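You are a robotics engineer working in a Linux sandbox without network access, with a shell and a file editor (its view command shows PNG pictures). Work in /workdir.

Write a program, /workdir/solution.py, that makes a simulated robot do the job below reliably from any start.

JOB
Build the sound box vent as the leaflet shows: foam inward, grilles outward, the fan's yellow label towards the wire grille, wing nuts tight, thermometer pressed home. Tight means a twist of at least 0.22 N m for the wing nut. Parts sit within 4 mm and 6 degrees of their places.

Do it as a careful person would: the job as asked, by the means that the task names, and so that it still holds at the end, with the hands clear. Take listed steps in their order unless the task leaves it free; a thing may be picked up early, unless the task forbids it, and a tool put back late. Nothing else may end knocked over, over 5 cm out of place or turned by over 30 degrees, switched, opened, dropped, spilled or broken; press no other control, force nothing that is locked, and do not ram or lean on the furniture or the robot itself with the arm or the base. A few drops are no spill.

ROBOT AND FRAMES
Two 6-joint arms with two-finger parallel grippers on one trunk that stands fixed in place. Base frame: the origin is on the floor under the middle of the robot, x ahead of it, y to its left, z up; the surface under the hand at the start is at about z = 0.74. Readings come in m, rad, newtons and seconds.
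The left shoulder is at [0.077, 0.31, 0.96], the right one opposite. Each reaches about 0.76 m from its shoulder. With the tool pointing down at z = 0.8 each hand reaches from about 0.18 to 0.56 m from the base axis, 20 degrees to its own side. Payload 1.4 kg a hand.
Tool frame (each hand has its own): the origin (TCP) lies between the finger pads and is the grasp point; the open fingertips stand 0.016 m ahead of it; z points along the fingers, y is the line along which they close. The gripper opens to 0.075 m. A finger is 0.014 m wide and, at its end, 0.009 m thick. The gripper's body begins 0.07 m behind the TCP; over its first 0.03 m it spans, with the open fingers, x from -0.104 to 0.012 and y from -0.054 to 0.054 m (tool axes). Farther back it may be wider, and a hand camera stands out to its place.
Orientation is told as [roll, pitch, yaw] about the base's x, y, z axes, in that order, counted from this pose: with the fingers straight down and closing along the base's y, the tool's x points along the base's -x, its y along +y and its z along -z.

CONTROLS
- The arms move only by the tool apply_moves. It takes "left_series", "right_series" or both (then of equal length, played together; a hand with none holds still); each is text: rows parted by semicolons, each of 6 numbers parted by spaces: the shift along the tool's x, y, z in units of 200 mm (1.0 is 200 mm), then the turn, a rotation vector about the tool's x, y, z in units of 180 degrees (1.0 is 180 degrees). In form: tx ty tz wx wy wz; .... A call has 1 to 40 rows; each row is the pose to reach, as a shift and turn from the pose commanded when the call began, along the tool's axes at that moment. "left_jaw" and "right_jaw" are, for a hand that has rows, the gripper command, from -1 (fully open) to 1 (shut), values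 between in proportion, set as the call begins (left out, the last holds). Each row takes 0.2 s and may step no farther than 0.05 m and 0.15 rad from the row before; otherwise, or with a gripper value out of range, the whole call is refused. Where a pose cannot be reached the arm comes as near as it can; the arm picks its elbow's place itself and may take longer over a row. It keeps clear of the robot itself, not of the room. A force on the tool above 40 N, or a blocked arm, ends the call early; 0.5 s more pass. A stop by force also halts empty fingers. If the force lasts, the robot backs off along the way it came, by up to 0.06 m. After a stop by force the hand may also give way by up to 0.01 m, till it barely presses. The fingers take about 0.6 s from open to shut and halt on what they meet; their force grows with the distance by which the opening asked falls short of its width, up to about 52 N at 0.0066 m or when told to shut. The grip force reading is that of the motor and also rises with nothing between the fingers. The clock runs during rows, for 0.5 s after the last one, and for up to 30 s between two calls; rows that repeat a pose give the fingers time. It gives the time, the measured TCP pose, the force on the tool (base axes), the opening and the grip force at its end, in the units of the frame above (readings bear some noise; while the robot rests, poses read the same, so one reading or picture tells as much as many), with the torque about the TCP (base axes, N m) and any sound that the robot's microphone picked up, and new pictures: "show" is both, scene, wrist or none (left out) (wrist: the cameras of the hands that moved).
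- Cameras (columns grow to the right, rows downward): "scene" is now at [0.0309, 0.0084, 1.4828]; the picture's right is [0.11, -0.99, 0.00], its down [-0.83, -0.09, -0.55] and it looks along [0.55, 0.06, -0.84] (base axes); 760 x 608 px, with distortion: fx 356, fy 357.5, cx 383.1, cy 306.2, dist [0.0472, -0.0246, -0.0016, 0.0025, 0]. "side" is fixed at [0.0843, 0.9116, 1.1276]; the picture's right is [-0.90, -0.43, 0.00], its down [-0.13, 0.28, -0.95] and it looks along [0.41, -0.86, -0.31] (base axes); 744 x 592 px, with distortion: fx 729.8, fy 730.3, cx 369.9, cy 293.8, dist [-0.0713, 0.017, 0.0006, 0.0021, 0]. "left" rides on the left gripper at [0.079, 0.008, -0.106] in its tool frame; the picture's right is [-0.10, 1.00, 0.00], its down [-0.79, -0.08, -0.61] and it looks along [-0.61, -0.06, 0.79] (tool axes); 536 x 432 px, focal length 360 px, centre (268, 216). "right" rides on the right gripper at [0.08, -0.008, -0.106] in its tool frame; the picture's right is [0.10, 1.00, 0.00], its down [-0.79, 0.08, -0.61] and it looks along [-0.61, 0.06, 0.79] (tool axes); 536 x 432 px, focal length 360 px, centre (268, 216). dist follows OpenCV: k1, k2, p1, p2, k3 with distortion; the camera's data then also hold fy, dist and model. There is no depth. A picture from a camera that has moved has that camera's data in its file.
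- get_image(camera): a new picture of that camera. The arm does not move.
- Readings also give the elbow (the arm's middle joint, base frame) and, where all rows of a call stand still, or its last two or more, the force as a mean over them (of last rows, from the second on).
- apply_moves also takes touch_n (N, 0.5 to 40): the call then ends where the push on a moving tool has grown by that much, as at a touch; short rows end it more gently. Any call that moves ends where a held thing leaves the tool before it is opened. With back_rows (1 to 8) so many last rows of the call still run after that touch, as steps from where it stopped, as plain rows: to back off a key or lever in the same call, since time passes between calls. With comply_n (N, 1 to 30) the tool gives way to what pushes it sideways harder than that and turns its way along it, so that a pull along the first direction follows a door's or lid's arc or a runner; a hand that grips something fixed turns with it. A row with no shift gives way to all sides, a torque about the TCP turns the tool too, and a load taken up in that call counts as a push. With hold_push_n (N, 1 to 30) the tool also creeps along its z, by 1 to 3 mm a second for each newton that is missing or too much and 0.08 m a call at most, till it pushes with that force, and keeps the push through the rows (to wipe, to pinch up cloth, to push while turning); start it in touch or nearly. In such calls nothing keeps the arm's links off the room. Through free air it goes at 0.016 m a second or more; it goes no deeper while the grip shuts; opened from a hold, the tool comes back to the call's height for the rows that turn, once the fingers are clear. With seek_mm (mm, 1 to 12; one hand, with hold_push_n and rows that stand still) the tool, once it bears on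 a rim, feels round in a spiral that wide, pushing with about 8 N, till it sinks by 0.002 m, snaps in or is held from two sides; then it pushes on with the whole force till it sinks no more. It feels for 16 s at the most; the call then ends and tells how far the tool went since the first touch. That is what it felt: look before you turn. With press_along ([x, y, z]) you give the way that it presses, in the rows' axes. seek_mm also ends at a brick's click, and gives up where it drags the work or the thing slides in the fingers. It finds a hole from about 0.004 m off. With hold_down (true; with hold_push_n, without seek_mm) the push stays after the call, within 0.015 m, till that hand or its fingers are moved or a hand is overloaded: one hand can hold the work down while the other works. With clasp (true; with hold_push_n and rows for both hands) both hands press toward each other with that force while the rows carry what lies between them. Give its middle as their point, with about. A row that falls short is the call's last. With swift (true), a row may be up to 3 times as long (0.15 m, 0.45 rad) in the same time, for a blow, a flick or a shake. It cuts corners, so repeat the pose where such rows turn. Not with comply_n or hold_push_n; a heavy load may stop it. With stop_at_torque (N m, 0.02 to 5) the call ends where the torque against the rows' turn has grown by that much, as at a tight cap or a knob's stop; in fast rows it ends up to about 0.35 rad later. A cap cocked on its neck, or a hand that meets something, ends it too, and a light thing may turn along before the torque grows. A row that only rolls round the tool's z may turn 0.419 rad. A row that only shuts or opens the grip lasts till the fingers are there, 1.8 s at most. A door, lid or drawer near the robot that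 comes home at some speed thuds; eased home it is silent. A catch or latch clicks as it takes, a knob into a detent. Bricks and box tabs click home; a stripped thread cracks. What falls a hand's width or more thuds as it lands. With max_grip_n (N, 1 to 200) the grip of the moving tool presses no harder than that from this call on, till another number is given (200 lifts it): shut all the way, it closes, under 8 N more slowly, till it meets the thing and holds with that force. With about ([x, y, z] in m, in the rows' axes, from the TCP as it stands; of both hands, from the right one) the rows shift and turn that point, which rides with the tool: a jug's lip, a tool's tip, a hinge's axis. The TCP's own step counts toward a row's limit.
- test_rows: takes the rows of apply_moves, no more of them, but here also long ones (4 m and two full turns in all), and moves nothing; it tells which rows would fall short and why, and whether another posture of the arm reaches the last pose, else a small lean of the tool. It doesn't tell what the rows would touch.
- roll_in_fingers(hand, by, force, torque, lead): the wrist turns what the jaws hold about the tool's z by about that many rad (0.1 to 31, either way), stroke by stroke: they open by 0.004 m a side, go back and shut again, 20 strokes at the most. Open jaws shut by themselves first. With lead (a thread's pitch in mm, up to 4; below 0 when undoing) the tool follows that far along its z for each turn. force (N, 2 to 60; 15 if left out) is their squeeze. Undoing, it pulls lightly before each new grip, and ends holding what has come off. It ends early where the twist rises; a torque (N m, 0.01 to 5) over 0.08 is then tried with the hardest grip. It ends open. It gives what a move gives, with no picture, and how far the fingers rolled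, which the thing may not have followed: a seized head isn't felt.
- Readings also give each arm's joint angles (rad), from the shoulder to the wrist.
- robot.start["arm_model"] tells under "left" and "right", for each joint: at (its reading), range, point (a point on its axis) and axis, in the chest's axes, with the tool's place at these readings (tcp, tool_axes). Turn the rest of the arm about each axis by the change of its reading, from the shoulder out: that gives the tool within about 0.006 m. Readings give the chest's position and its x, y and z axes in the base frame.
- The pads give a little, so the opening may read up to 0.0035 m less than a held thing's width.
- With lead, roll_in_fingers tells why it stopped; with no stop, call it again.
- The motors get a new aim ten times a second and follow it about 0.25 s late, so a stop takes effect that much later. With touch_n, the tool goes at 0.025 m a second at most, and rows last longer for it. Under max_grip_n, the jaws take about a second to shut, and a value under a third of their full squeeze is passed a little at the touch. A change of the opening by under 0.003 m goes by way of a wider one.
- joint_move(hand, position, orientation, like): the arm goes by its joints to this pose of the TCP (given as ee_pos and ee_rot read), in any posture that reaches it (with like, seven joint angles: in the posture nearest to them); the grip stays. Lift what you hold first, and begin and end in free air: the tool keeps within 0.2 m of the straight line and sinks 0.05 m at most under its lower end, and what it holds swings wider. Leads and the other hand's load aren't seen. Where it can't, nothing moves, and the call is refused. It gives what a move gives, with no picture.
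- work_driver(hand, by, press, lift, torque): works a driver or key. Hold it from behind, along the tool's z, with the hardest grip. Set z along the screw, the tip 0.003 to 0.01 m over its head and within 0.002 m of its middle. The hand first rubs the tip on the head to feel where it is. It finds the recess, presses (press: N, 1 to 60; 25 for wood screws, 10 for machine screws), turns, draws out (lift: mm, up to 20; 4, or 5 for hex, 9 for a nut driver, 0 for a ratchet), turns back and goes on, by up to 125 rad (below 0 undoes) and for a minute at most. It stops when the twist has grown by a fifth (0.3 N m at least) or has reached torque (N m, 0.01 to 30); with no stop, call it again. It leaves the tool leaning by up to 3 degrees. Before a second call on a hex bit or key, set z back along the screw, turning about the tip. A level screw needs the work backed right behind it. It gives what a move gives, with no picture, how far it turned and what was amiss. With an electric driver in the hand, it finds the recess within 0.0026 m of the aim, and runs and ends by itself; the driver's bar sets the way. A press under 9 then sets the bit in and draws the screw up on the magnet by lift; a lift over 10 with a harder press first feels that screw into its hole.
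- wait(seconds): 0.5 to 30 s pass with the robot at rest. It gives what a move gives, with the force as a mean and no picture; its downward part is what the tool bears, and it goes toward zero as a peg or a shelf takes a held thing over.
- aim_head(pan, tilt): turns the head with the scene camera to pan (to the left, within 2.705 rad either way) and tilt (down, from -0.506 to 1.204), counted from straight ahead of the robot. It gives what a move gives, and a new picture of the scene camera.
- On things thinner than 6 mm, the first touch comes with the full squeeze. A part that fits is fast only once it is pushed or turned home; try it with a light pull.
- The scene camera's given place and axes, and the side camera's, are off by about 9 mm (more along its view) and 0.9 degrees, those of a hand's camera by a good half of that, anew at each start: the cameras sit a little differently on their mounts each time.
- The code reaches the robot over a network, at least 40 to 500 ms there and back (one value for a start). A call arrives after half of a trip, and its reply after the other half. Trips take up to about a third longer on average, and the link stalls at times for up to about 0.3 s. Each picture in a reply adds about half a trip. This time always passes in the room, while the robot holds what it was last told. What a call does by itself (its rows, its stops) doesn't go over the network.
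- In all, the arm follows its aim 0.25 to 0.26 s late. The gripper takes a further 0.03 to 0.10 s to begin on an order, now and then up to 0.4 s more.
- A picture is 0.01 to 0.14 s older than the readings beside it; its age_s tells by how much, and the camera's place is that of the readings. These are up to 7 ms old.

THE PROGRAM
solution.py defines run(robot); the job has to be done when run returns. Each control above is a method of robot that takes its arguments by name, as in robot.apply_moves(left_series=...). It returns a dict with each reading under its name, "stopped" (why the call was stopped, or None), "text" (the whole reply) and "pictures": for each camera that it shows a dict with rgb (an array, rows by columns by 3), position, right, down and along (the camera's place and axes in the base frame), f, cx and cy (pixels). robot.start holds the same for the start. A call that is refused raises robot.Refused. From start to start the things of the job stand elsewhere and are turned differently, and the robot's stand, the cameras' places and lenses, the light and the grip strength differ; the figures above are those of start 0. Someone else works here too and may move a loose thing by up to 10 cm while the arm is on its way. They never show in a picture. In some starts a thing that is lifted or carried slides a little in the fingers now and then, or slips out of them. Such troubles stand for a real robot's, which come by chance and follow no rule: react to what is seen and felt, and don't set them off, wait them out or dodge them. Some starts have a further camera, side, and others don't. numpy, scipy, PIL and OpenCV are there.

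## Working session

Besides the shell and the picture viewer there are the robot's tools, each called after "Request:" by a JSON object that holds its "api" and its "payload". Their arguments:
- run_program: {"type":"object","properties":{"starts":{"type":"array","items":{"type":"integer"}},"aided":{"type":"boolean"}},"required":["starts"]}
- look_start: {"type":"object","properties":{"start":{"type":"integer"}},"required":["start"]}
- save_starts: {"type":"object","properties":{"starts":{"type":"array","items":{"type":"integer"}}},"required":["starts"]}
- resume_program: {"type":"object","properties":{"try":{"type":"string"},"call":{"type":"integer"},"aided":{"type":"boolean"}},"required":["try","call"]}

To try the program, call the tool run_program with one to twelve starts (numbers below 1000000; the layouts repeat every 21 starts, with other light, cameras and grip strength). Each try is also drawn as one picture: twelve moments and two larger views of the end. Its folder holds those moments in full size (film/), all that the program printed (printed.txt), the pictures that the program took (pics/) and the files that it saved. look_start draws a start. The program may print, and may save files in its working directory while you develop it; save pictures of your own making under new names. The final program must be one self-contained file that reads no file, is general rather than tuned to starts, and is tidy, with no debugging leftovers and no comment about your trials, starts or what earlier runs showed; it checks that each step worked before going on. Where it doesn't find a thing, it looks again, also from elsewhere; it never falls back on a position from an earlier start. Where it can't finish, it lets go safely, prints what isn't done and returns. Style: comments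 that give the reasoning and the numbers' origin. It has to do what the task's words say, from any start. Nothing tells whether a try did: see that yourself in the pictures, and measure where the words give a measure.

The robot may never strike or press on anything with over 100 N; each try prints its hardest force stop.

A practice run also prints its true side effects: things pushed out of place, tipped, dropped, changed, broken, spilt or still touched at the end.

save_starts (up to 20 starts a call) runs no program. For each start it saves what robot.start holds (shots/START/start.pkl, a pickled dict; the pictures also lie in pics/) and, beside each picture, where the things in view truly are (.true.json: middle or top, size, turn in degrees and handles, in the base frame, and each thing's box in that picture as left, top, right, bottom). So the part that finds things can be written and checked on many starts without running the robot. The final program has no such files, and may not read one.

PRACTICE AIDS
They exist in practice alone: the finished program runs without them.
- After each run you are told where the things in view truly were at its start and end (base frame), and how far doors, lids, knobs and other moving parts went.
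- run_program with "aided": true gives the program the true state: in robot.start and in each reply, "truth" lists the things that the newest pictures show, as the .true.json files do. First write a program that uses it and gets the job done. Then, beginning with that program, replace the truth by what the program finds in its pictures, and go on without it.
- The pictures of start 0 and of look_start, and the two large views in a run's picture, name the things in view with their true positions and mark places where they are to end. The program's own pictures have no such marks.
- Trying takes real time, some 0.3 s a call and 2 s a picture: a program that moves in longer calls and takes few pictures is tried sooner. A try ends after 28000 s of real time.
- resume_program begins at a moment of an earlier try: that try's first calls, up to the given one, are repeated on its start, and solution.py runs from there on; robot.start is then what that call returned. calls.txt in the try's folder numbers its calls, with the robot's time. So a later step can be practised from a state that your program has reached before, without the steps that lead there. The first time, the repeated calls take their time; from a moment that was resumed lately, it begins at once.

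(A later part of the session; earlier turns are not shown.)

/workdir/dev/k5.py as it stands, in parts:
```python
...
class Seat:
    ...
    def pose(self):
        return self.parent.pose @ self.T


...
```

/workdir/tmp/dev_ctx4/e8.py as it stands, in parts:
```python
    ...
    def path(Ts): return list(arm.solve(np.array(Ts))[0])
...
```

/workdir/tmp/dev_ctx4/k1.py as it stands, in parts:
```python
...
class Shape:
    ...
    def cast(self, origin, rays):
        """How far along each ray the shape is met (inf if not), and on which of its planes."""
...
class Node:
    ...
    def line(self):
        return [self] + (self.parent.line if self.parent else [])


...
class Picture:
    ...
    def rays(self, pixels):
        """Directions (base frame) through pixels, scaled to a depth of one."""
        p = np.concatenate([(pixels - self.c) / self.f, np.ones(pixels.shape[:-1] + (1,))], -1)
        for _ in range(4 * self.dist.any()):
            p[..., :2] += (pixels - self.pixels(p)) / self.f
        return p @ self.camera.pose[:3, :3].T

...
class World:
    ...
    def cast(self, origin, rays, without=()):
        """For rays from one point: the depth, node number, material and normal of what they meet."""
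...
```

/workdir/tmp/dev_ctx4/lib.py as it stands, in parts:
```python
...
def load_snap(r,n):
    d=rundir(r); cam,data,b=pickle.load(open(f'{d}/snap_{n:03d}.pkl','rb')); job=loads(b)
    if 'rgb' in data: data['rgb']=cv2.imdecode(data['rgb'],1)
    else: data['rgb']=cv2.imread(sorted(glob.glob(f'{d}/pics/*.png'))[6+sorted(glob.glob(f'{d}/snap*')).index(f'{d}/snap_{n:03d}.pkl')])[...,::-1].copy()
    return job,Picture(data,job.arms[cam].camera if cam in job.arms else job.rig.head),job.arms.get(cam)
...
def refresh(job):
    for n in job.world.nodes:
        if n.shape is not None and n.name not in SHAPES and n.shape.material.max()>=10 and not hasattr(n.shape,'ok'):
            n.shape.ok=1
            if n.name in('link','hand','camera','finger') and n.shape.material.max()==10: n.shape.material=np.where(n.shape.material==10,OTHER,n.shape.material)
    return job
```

View /workdir/tmp/a.png

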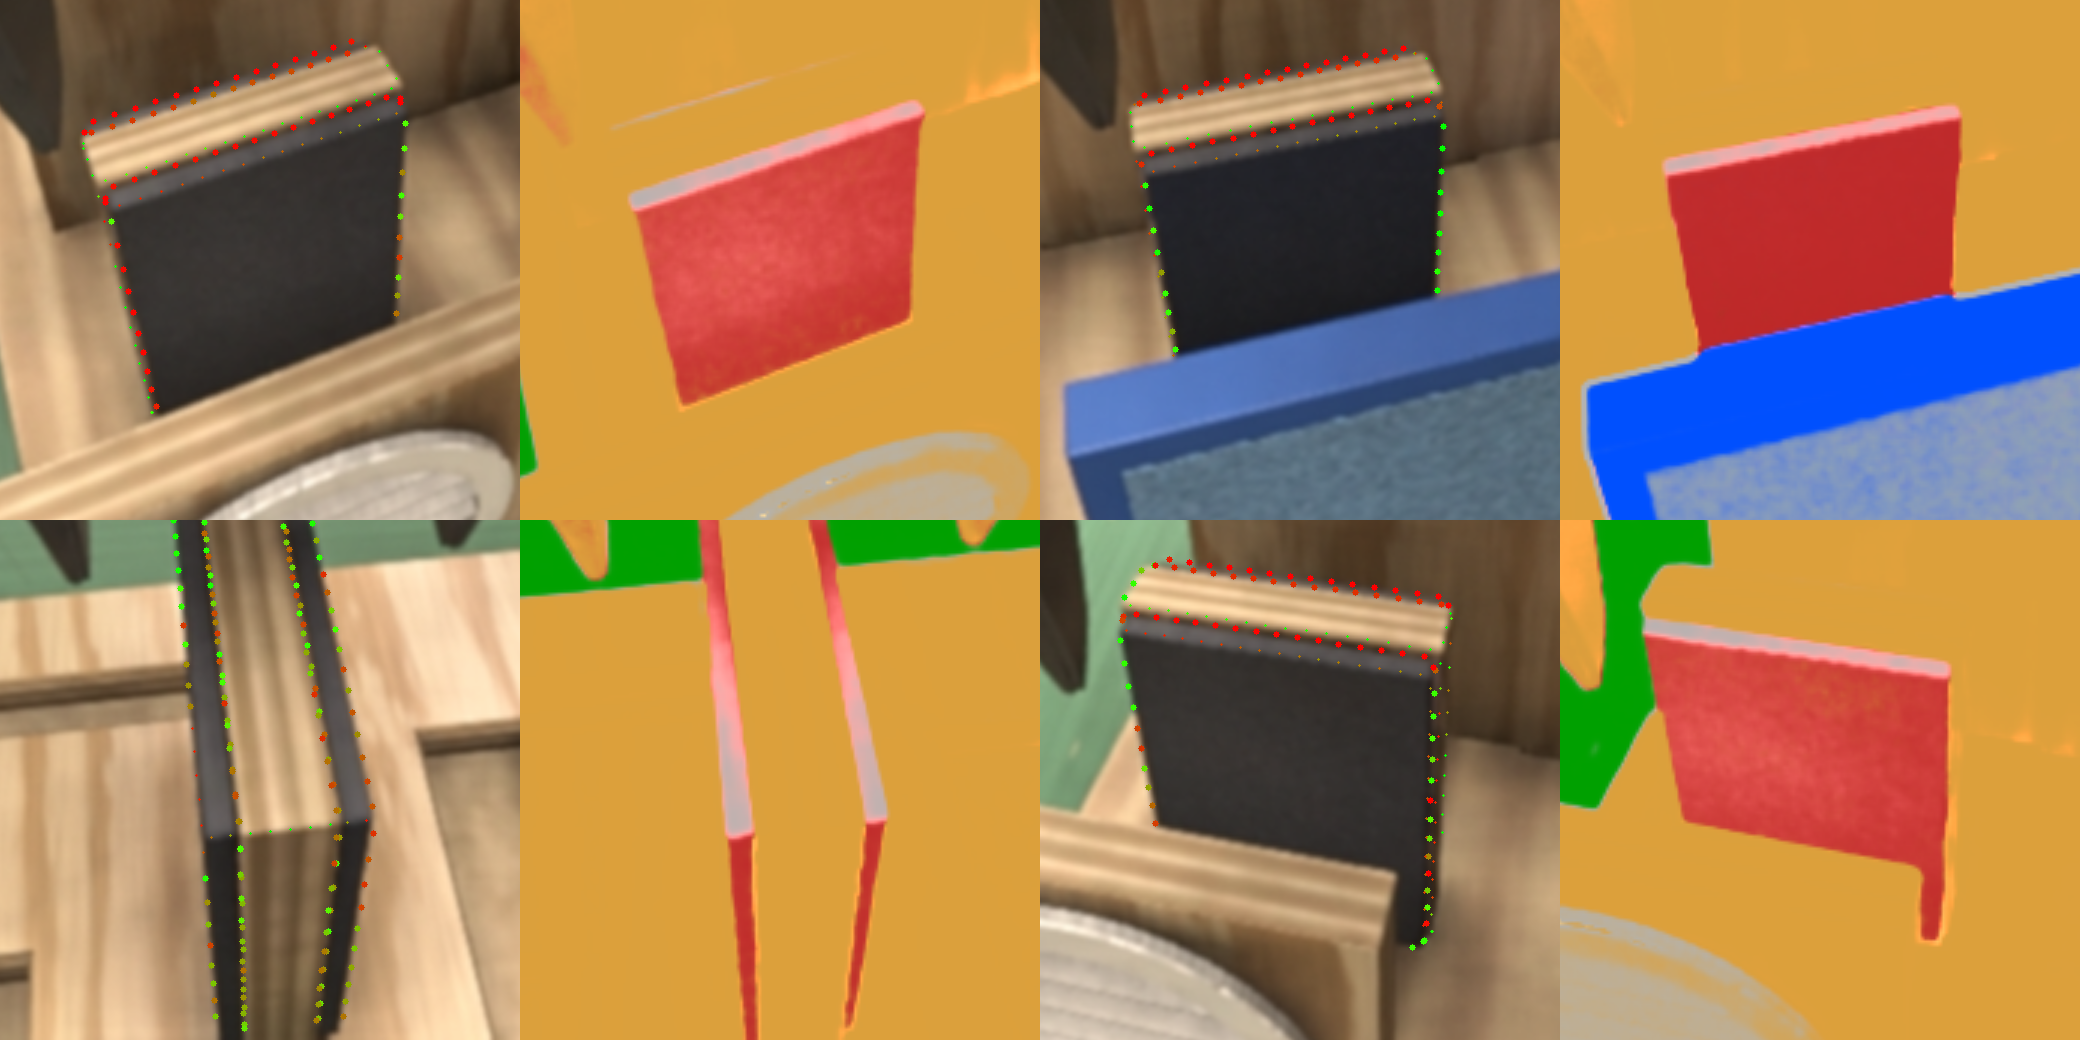

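```bash
cd /workdir; cut -c1-170 runs/021_start87/out.txt | sed -n '/== step 3/,$p' | grep -E "==|TROUBLE|plan|!!|lies|Error|width|find baffle|truth|down|aim" | head -70
```

```text
== step 3 (baffle 2) call 26 cpu 41.91 t 96.30
   find baffle True 0.87 (0.33 7516.30 7595.18) (1.37 0.76 1.28 0.68) 7107 [392.1 364.7 797.5] [0.0 -0.0 1.0] -0.76
   find baffle True 1.36 (0.47 8134.14 8395.04) (1.75 1.34 1.86 1.20) 5355 [392.2 364.8 797.4] [0.0 0.0 1.0] 179.22
   find baffle True 1.29 (0.45 7912.38 8361.59) (1.79 1.75 1.26 1.29) 6027 [392.2 364.7 797.4] [0.0 0.0 1.0] -0.77
   find baffle False 0.57 (0.34 126.75 318.70) (0.03 0.44 -0.20 0.34 0.49 0.87) 2230 [439.3 656.2 788.8] [0.0 -0.0 1.0] -125.46
   find baffle False 0.40 (0.40 -174.31 1343.46) (0.40 -1.08 -1.21 -0.99) 1345 [407.6 605.8 770.0] [1.0 0.1 0.0] -6.79
   find baffle True 1.21 (0.42 5671.35 5047.02) (1.71 1.18 1.71 0.08) 6146 [392.8 364.9 797.2] [-0.0 0.0 1.0] 179.20
   find baffle True 1.09 (0.35 8314.06 7682.34) (1.57 1.17 1.59 1.19) 5955 [392.7 364.9 797.2] [-0.0 0.0 1.0] 179.21
   truth baffle [374.0 359.0 797.0] 0 0 belief off [18.7 5.9 0.2]
  plan baffle ((left [0.0 0.0 75.0] [-0.1 -0.0 -1.0] 2)) 2.45 2 0
   width 0.0198 0.021 grip off [-0.8 0.5 0.8] [-0.1 -0.1 0.3]
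   aim [1.8 -1.1 0.9] [0.1 -0.5 0.2]
   aim [-0.1 0.3 -0.7] [-0.3 0.1 0.0]
   down 3.85 [0.4 1.2 5.9] [0.4 -6.8 -0.0] [0.7 0.4 0.4]
   down -2.99 [-4.6 2.6 -2.7] [0.6 -0.8 0.0] [1.8 -3.2 0.6]
   down -3.16 [-4.3 2.9 -3.3] [0.6 0.3 -0.1] [3.0 -1.2 0.5]
   lies [-1.3 -0.2 -3.4] [-0.1 0.4 0.1]
   truth baffle [364.0 50.0 795.0] 0 0 belief off [16.5 4.8 -1.6]
== step 4 (baffle 1) call 61 cpu 72.60 t 198.50
   find baffle True 1.53 (0.47 10725.36 6946.81) (2.03 2.01 1.45 0.80) 7303 [498.7 364.2 797.2] [-0.0 0.0 1.0] -0.88
   truth baffle [479.0 359.0 797.0] 0 0 belief off [19.7 5.2 0.2]
  plan baffle ((left [0.0 0.0 75.0] [0.1 0.0 -1.0] 1)) 2.64 2 0
   width 0.0199 0.021 grip off [2.1 -0.2 -0.2] [-0.0 0.4 -0.0]
   aim [1.5 -1.8 -0.4] [0.3 -0.3 0.1]
   aim [1.5 -0.6 0.2] [0.1 -0.2 0.1]
   down 5.54 [3.5 -2.0 7.8] [-0.3 -7.4 0.1] [0.9 -0.1 1.1]
   down 0.27 [4.5 -0.9 2.6] [0.5 -7.5 -0.0] [0.8 -1.0 0.8]
   down -2.06 [3.0 -1.2 -1.5] [-0.0 -1.9 0.2] [-1.0 1.4 -1.0]
   down -2.52 [3.9 -1.3 -2.3] [-0.2 -0.8 0.2] [-2.4 1.4 0.8]
   lies [0.9 0.1 -3.1] [0.1 -0.4 0.0]
   truth baffle [336.0 100.0 795.0] -1.00 0 belief off [16.9 5.2 -1.4]
== step 5 (baffle 0) call 85 cpu 82.12 t 252.30
   find baffle False 1.23 (0.42 12471.19 11851.10) (1.73 1.61 1.56 1.61) 6913 [388.3 609.6 789.2] [-0.0 0.0 -1.0] 16.23
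   find baffle False 2.12 (0.50 15791.43 9180.81) (2.62 2.42 2.47 1.83) 5857 [388.2 613.1 790.2] [0.0 0.0 -1.0] 17.59
   truth baffle [371.0 603.0 788.0] 18.00 0 belief off [17.2 10.1 2.2]
  plan baffle ((left [-19.0 0.0 45.0] [0.8 0.0 0.5] 110) (left [0.0 0.0 75.0] [0.8 0.0 -0.6] 1)) 10.27 5 0
   width 0.0199 0.021 grip off [0.5 -0.5 -0.2] [0.0 0.1 -0.1]
  TROUBLE the place does not show 100
  plan baffle ((left [-21.8 0.0 47.1] [0.9 0.0 0.5] 110) (left [0.0 0.0 75.0] [0.8 0.0 -0.6] 1)) 9.29 4 0
  TROUBLE the place does not show 105
  plan baffle ((left [-22.5 0.0 47.2] [0.9 0.0 0.5] 110) (left [0.0 0.0 75.0] [0.7 0.0 -0.7] 1)) 8.89 4 0
  TROUBLE the place does not show 110
  plan baffle ((left [-22.9 0.0 47.1] [0.9 0.0 0.5] 110) (left [0.0 0.0 75.0] [0.8 0.0 -0.6] 1)) 8.66 4 0
  TROUBLE the place does not show 115
  plan baffle ((left [-23.0 -0.0 47.1] [0.9 0.0 0.5] 110) (left [0.0 0.0 75.0] [0.7 0.0 -0.7] 1)) 10.72 4 0
  TROUBLE the place does not show 120
  plan baffle ((left [-23.1 -0.0 47.1] [0.9 0.0 0.5] 110) (left [-19.0 0.0 75.0] [0.7 0.0 -0.7] 1)) 10.04 4 0
  TROUBLE the place does not show 125
  plan baffle ((left [-23.3 -0.0 47.1] [0.9 0.0 0.5] 110) (left [0.0 0.0 75.0] [0.7 0.0 -0.7] 1)) 9.77 4 0
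  TROUBLE the place does not show 130
```

View /workdir/runs/021_start87/film.png

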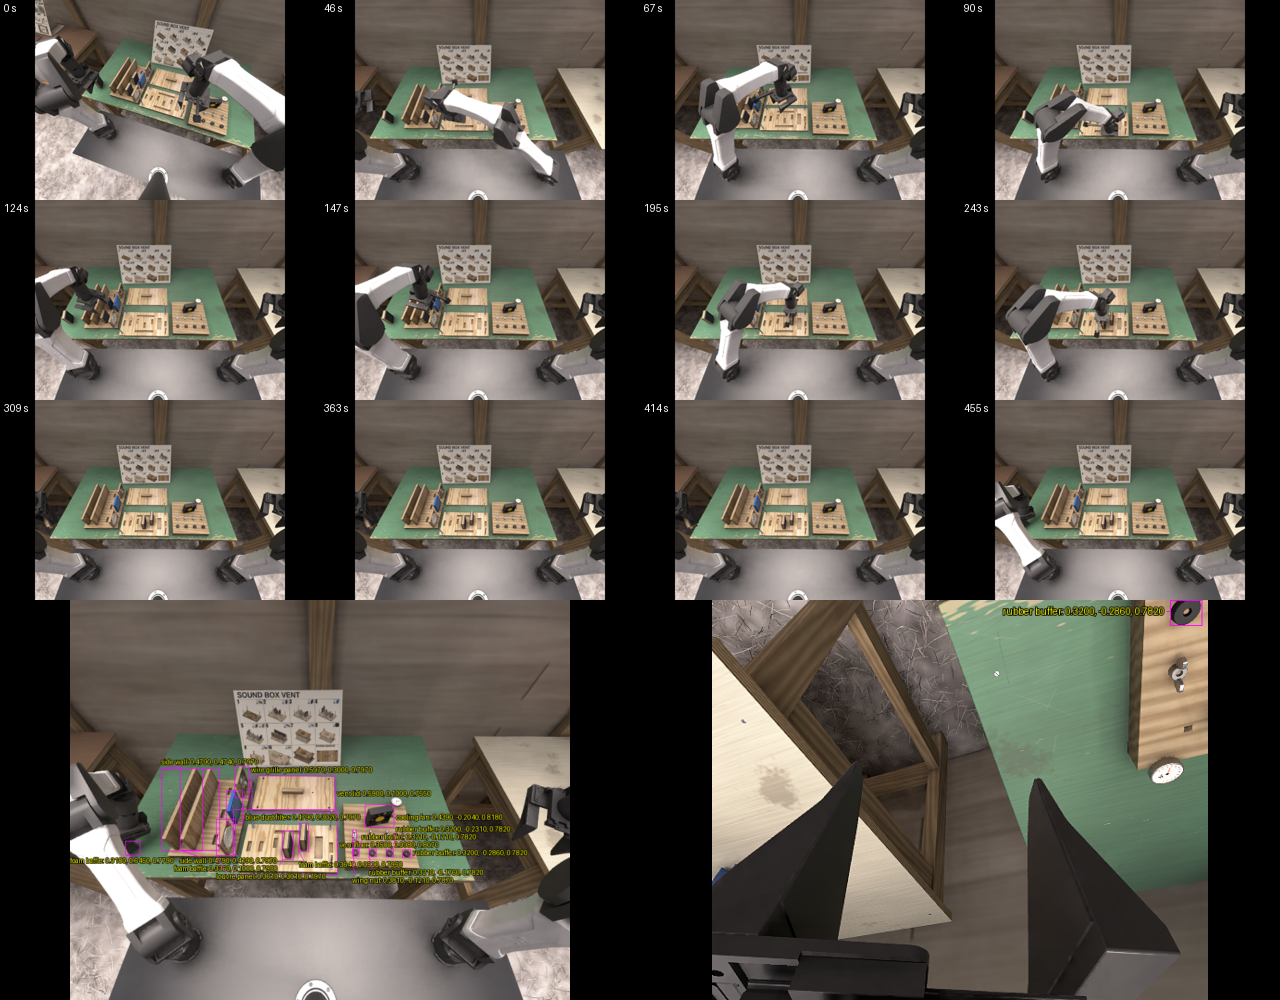

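```bash
cd /workdir; export OMP_NUM_THREADS=1 OPENBLAS_NUM_THREADS=1; cat > tmp/d2.py <<'EOF'
exec(open('/workdir/dev/lib.py').read())
out=[]
for d in sorted(glob.glob('/workdir/runs/01[4-9]*')+glob.glob('/workdir/runs/02*')):
    r=os.path.basename(d)
    fs=sorted(glob.glob(d+'/snap_*.pkl'))
    for f in fs[::max(1,len(fs)//40)]:
        n=int(f[-7:-4])
        try: job,pic,arm=load_snap(r,n); refresh(job)
        except Exception as e: print(r,n,e); break
        if not arm: continue
        g=np.stack(np.meshgrid(np.arange(2,536,4),np.arange(2,432,4)),-1); sh=g.shape[:2]
        w=job.world; dep,who,mat,nor=w.cast(pic.camera.pose[:3,3],pic.rays(g.reshape(-1,2).astype(float)),[arm.camera])
        names=np.array([n_.name for n_ in w.nodes]+['none'])[who]
        out.append(dict(run=r,n=n,cam=arm.name,rgb=pic.rgb[2::4,2::4].copy(),mat=mat.reshape(sh),name=names.reshape(sh),up=nor[:,2].reshape(sh).astype(np.float32),dep=dep.reshape(sh).astype(np.float32)))
pickle.dump(out,open('/workdir/tmp/col.pkl','wb')); print(len(out))
EOF
python tmp/d2.py; cat > tmp/d3.py <<'EOF'
import pickle,numpy as np,cv2,collections
D=pickle.load(open('/workdir/tmp/col.pkl','rb')); np.set_printoptions(suppress=True,precision=2,linewidth=200)
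G=collections.defaultdict(list)
for d in D:
    L=np.log(d['rgb']+8); F=np.stack([np.exp(L.mean(2))-8,L[...,0]-L[...,1],L[...,2]-L[...,1]],-1)
    er=lambda m:cv2.erode(m.astype(np.uint8),np.ones((3,3)))>0
    M=dict(body=np.zeros_like(d['mat'],bool),fing=er((d['name']=='finger')&(d['mat']==3)),green=er(d['mat']==0),wtop=er((d['mat']==1)&(d['up']>.8)),wside=er((d['mat']==1)&(d['up']<.5)),dark=er((d['mat']==3)&(d['name']!='finger')))
    M['body'][-10:,40:95]=1
    G[d['run'][4:],d['cam']].append([np.median(F[m],0) if m.sum()>15 else np.full(3,np.nan) for m in M.values()])
import warnings; warnings.simplefilter('ignore')
print(list(M))
for k,v in G.items():
    v=np.array(v); m=np.nanmedian(v,0); s=np.nanstd(v,0)
    print(k[0][5:],k[1][0],len(v),' | '.join('%3.0f±%2.0f %5.2f %5.2f (%.2f)'%(a[0],b[0],a[1],a[2],np.nanmax([b[1],b[2]])) if i<2 else '%3.0f %5.2f %5.2f'%tuple(a) for i,(a,b) in enumerate(zip(m,s))))
EOF
python tmp/d3.py
```

```text
389
['body', 'fing', 'green', 'wtop', 'wside', 'dark']
49 r 4  76±17  0.01 -0.03 (0.06) |  57± 6  0.02 -0.04 (0.01) | 134 -0.30 -0.19 | 198  0.10 -0.19 |  67  0.11 -0.26 |  95 -0.02  0.03
49 l 2  56± 3  0.01  0.01 (0.00) |  44± 3  0.04 -0.06 (0.03) |  94 -0.28 -0.18 | 151  0.12 -0.19 |  78  0.16 -0.25 |  46 -0.01  0.04
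42 r 2  48± 4  0.05 -0.06 (0.01) |  42± 3  0.05 -0.10 (0.01) |  88 -0.25 -0.25 | 144  0.16 -0.26 |  61  0.17 -0.33 |  46  0.04 -0.03
42 l 52  42± 6  0.06 -0.07 (0.02) |  39± 4  0.09 -0.11 (0.01) |  98 -0.21 -0.24 | 126  0.18 -0.26 |  66  0.22 -0.32 |  34  0.06 -0.04
24 r 37  70± 5 -0.02  0.03 (0.00) |  49± 6  0.01 -0.03 (0.03) | 101 -0.29 -0.17 | 168  0.10 -0.18 |  80  0.12 -0.22 |  43 -0.02  0.03
24 l 42  43± 8  0.02 -0.03 (0.02) |  47± 6  0.03 -0.06 (0.02) |  99 -0.30 -0.21 | 146  0.12 -0.21 |  80  0.15 -0.26 |  44  0.01  0.01
34 r 43  39±22  0.01 -0.07 (0.05) |  41± 5  0.02 -0.07 (0.03) | 110 -0.30 -0.18 | 176  0.11 -0.18 |  76  0.12 -0.23 |  44 -0.00  0.02
34 l 25  30± 5  0.07 -0.08 (0.03) |  36± 4  0.08 -0.10 (0.02) |  98 -0.25 -0.22 | 143  0.16 -0.23 |  79  0.19 -0.29 |  45  0.06 -0.04
63 r 5  52±17  0.05 -0.12 (0.03) |  53± 9  0.04 -0.12 (0.02) | 135 -0.26 -0.23 | 154  0.16 -0.26 |  80  0.13 -0.29 |  62  0.04 -0.02
64 r 5  61± 5  0.04 -0.01 (0.01) |  44± 6  0.03 -0.07 (0.02) | 109 -0.26 -0.21 | 143  0.15 -0.22 |  69  0.13 -0.26 |  54  0.04  0.01
65 r 5  45±12  0.00 -0.07 (0.04) |  43±11 -0.00 -0.09 (0.03) | 117 -0.28 -0.19 | 146  0.13 -0.22 |  75  0.10 -0.26 |  70  0.01  0.01
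68 r 5  81± 9  0.01 -0.02 (0.00) |  40± 5  0.03 -0.09 (0.02) | 108 -0.27 -0.22 | 156  0.13 -0.23 |  59  0.10 -0.29 |  32  0.06 -0.11
70 r 5  38±10  0.03 -0.08 (0.03) |  38± 9  0.01 -0.08 (0.02) | 102 -0.29 -0.22 | 142  0.14 -0.24 |  59  0.12 -0.28 |  47  0.03 -0.02
71 r 2 178± 9  0.02 -0.06 (0.04) |  48± 6  0.04 -0.06 (0.05) | 100 -0.29 -0.16 | 160  0.11 -0.17 |  81  0.18 -0.25 |  72 -0.01  0.06
76 r 5  46±14  0.04 -0.09 (0.04) |  51± 8  0.06 -0.15 (0.02) | 126 -0.25 -0.24 | 190  0.14 -0.25 |  78  0.11 -0.31 |  65  0.04 -0.05
82 r 5  36± 8  0.06 -0.05 (0.01) |  35± 5  0.05 -0.08 (0.03) |  99 -0.24 -0.23 | 131  0.15 -0.23 |  70  0.14 -0.28 |  32  0.07 -0.02
45 r 19  60± 4 -0.03  0.06 (0.00) |  42± 4  0.00  0.00 (0.05) | 106 -0.32 -0.13 | 149  0.10 -0.15 |  76  0.13 -0.21 |  47 -0.01  0.05
45 l 31  32± 7  0.00 -0.00 (0.03) |  42± 6  0.02 -0.02 (0.02) | 108 -0.32 -0.15 | 157  0.10 -0.16 |  73  0.14 -0.22 |  41  0.01  0.01
55 r 3 133±37  0.03 -0.04 (0.03) | 127±13  0.04 -0.09 (0.01) | 253 -0.01 -0.00 | 254  0.00 -0.00 | 218  0.08 -0.29 | 165  0.01 -0.05
55 l 15  28± 8  0.09 -0.12 (0.04) |  31± 3  0.10 -0.13 (0.02) |  91 -0.25 -0.26 | 141  0.17 -0.26 |  64  0.18 -0.33 |  56  0.04 -0.00
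85 r 10  38± 7  0.10 -0.14 (0.03) |  37± 5  0.09 -0.16 (0.02) | 112 -0.24 -0.24 | 180  0.16 -0.24 |  88  0.21 -0.28 |  33  0.07 -0.05
85 l 38  41± 7  0.09 -0.14 (0.05) |  38± 7  0.11 -0.16 (0.05) | 112 -0.22 -0.25 | 146  0.19 -0.27 |  74  0.24 -0.34 |  37  0.04 -0.04
87 r 2  24± 2  0.04 -0.05 (0.02) |  35± 6  0.04 -0.05 (0.00) | 102 -0.22 -0.18 | 155  0.14 -0.21 |  55  0.19 -0.29 |  68  0.04  0.00
87 l 27  41±17  0.06 -0.06 (0.04) |  42±19  0.07 -0.09 (0.04) | 117 -0.23 -0.22 | 165  0.16 -0.24 |  65  0.22 -0.32 |  33  0.02 -0.00
```

```bash
cd /workdir; export OMP_NUM_THREADS=1 OPENBLAS_NUM_THREADS=1; cat > tmp/d4.py <<'EOF'
import pickle,numpy as np,cv2,collections,warnings; warnings.simplefilter('ignore')
D=pickle.load(open('/workdir/tmp/col.pkl','rb')); np.set_printoptions(suppress=True,precision=2,linewidth=200)
er=lambda m:cv2.erode(m.astype(np.uint8),np.ones((3,3)))>0
C=collections.defaultdict(list)
for d in D:
    L=np.log(d['rgb']+8); d['F']=F=np.stack([L.mean(2),L[...,0]-L[...,1],L[...,2]-L[...,1]],-1)
    g=(F[...,1]<-.14)&(F[...,2]<-.05)&(F[...,0]>4)&(d['rgb'].max(2)<245)
    d['g']=np.percentile(F[g,0],75) if g.sum()>50 else np.nan
    if g.sum()>300: C[d['run'],d['cam']].append(np.median(F[g,1:],0))
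    w=(F[...,1]-F[...,2]>.2)&(F[...,1]>0); d['w']=np.percentile(F[w,0],92) if w.sum()>50 else np.nan
    d['p']=np.percentile(F[...,0],97)
R=[]
for d in D:
    m=er((d['mat']==3)&(d['name']!='finger')); 
    m2=((d['mat']==3)&(d['name']!='finger')&(d['up']>.8))&(d['F'][...,1]-d['F'][...,2]<.15)
    if m2.sum()>10: R.append([np.median(d['F'][m2,0]),d['g'],d['w'],d['p']])
R=np.array(R); print(len(R),np.exp(np.percentile(R[:,0],[5,25,50,75,95,99]))-8,R[:,0].std())
for k in(1,2,3):
    ok=np.isfinite(R[:,k]); print(k,ok.mean(),np.corrcoef(R[ok,0],R[ok,k])[0,1],(R[ok,0]-R[ok,k]).std(),np.percentile(R[ok,0]-R[ok,k],[5,50,90,99]),np.exp(np.percentile(R[ok,k],[5,50,95]))-8)
P=collections.defaultdict(list)
for d in D:
    if not C[d['run'],d['cam']] or d['run'].endswith('55'): continue
    F=d['F'].copy(); F[...,1:]-=np.median(C[d['run'],d['cam']],0)-[-.27,-.2]
    for k,m in dict(fing=(d['name']=='finger')&(d['mat']==3),green=d['mat']==0,wood=d['mat']==1,dark=(d['mat']==3)&(d['name']!='finger'),blue=d['mat']==4,metal=d['mat']==5).items(): 
        P[k].append(F[er(m)])
    P['top'].append(F[((d['mat']==3)&(d['name']!='finger')&(d['up']>.8))])
ims=[]
for k,v in P.items():
    v=np.vstack(v); H=np.histogram2d(v[:,0],v[:,1]-v[:,2],[240,240],[[2.8,5.6],[-.8,.8]])[0]; H=(255*np.log1p(H)/np.log1p(H.max())).astype(np.uint8)[::-1]; H=cv2.cvtColor(cv2.resize(H,(360,360)),cv2.COLOR_GRAY2BGR)
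    for x in(0,.19,.4): cv2.line(H,(int((x+.8)/1.6*360),0),(int((x+.8)/1.6*360),360),(0,0,200))
    for y in(42,88,150): y=int((5.6-np.log(y))/2.8*360); cv2.line(H,(0,y),(360,y),(0,160,0))
    cv2.putText(H,k,(4,16),0,.6,(0,255,255),2); ims.append(H)
ims.append(ims[0]*0); cv2.imwrite('/workdir/tmp/a.png',np.vstack([np.hstack(ims[:4]),np.hstack(ims[4:])]))
EOF
python tmp/d4.py
```

```text
319 [ 39.1   62.44  69.91  78.02  94.26 110.63] 0.2519063
1 1.0 0.3437092871950802 0.23974776 [-0.98 -0.41 -0.25 -0.01] [ 95.22 108.35 145.57]
2 1.0 0.127983382613544 0.26877654 [-1.4  -0.87 -0.59 -0.37] [133.26 178.18 214.36]
3 1.0 0.06719162252483005 0.27009293 [-1.54 -0.93 -0.72 -0.5 ] [153.44 195.41 231.98]
```

View /workdir/tmp/a.png

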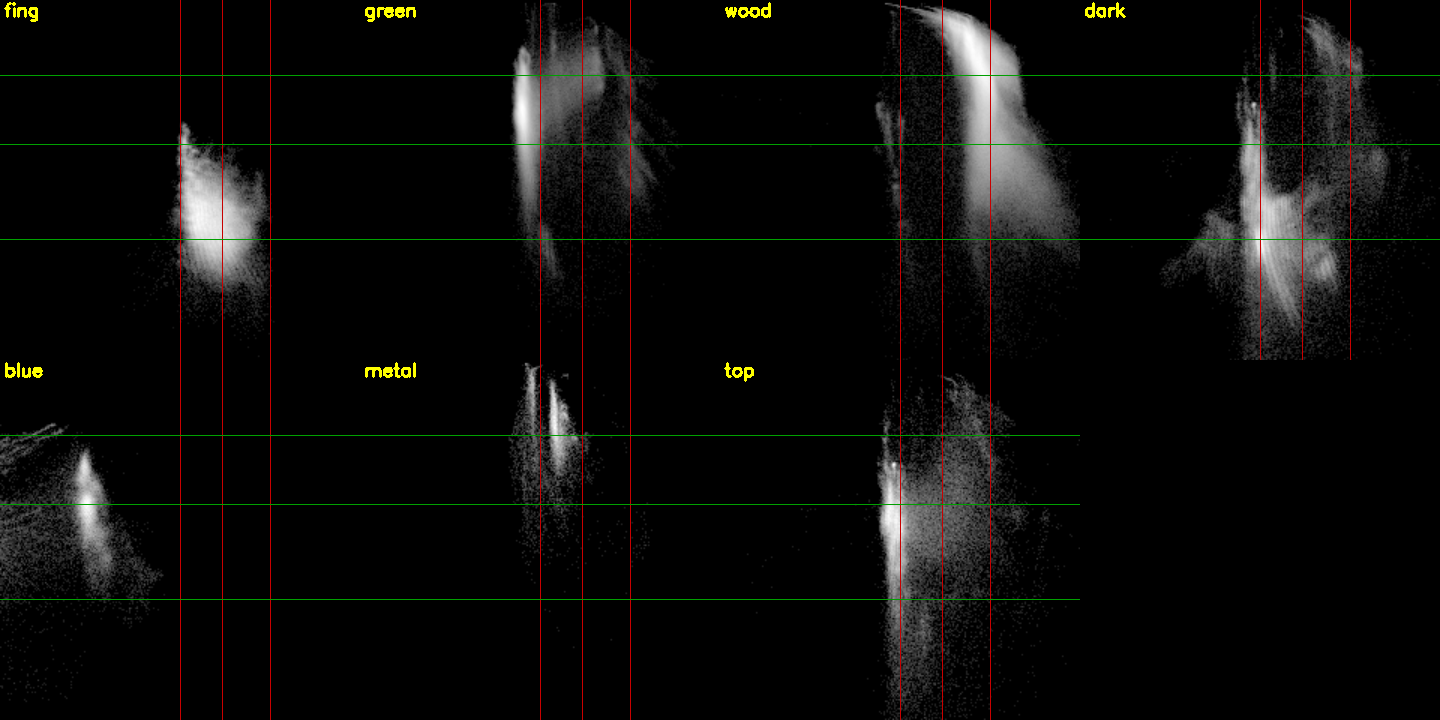

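```bash
cd /workdir; ls -t tmp/*.py | head -40 | tr '\n' ' '; ls shots | tr '\n' ' '; cat dev/truth.py; grep -l "survey" tmp/*.py
```

```text
tmp/d4.py tmp/d3.py tmp/d2.py tmp/d1.py tmp/p2.py tmp/l3.py tmp/l2.py tmp/l1.py tmp/p1.py tmp/s1.py tmp/c1.py tmp/w1.py tmp/d10.py tmp/d11.py tmp/d9.py tmp/d8.py tmp/d7.py tmp/d6.py tmp/d5.py tmp/b3.py tmp/b2.py tmp/x.py tmp/b1.py tmp/fr.py tmp/r2.py tmp/c11.py tmp/c10.py tmp/c9.py tmp/c8.py tmp/c7.py tmp/c6.py tmp/c5.py tmp/c4.py tmp/c3.py tmp/c2.py tmp/col.py tmp/reach.py tmp/rect.py tmp/th.py tmp/an1.py 0 1 10 11 12 13 14 15 16 17 18 19 2 20 21 22 23 24 25 26 27 28 29 3 30 31 32 33 34 35 36 37 38 39 4 5 6 7 8 9 import json
def layout(l):
    th=json.load(open(f'/workdir/shots/{l}/pics/000_scene.true.json'))['things']; d={}
    for t in th: d.setdefault(t['name'],[]).append(t)
    return d
tmp/c10.py
tmp/c9.py
tmp/d9.py
```

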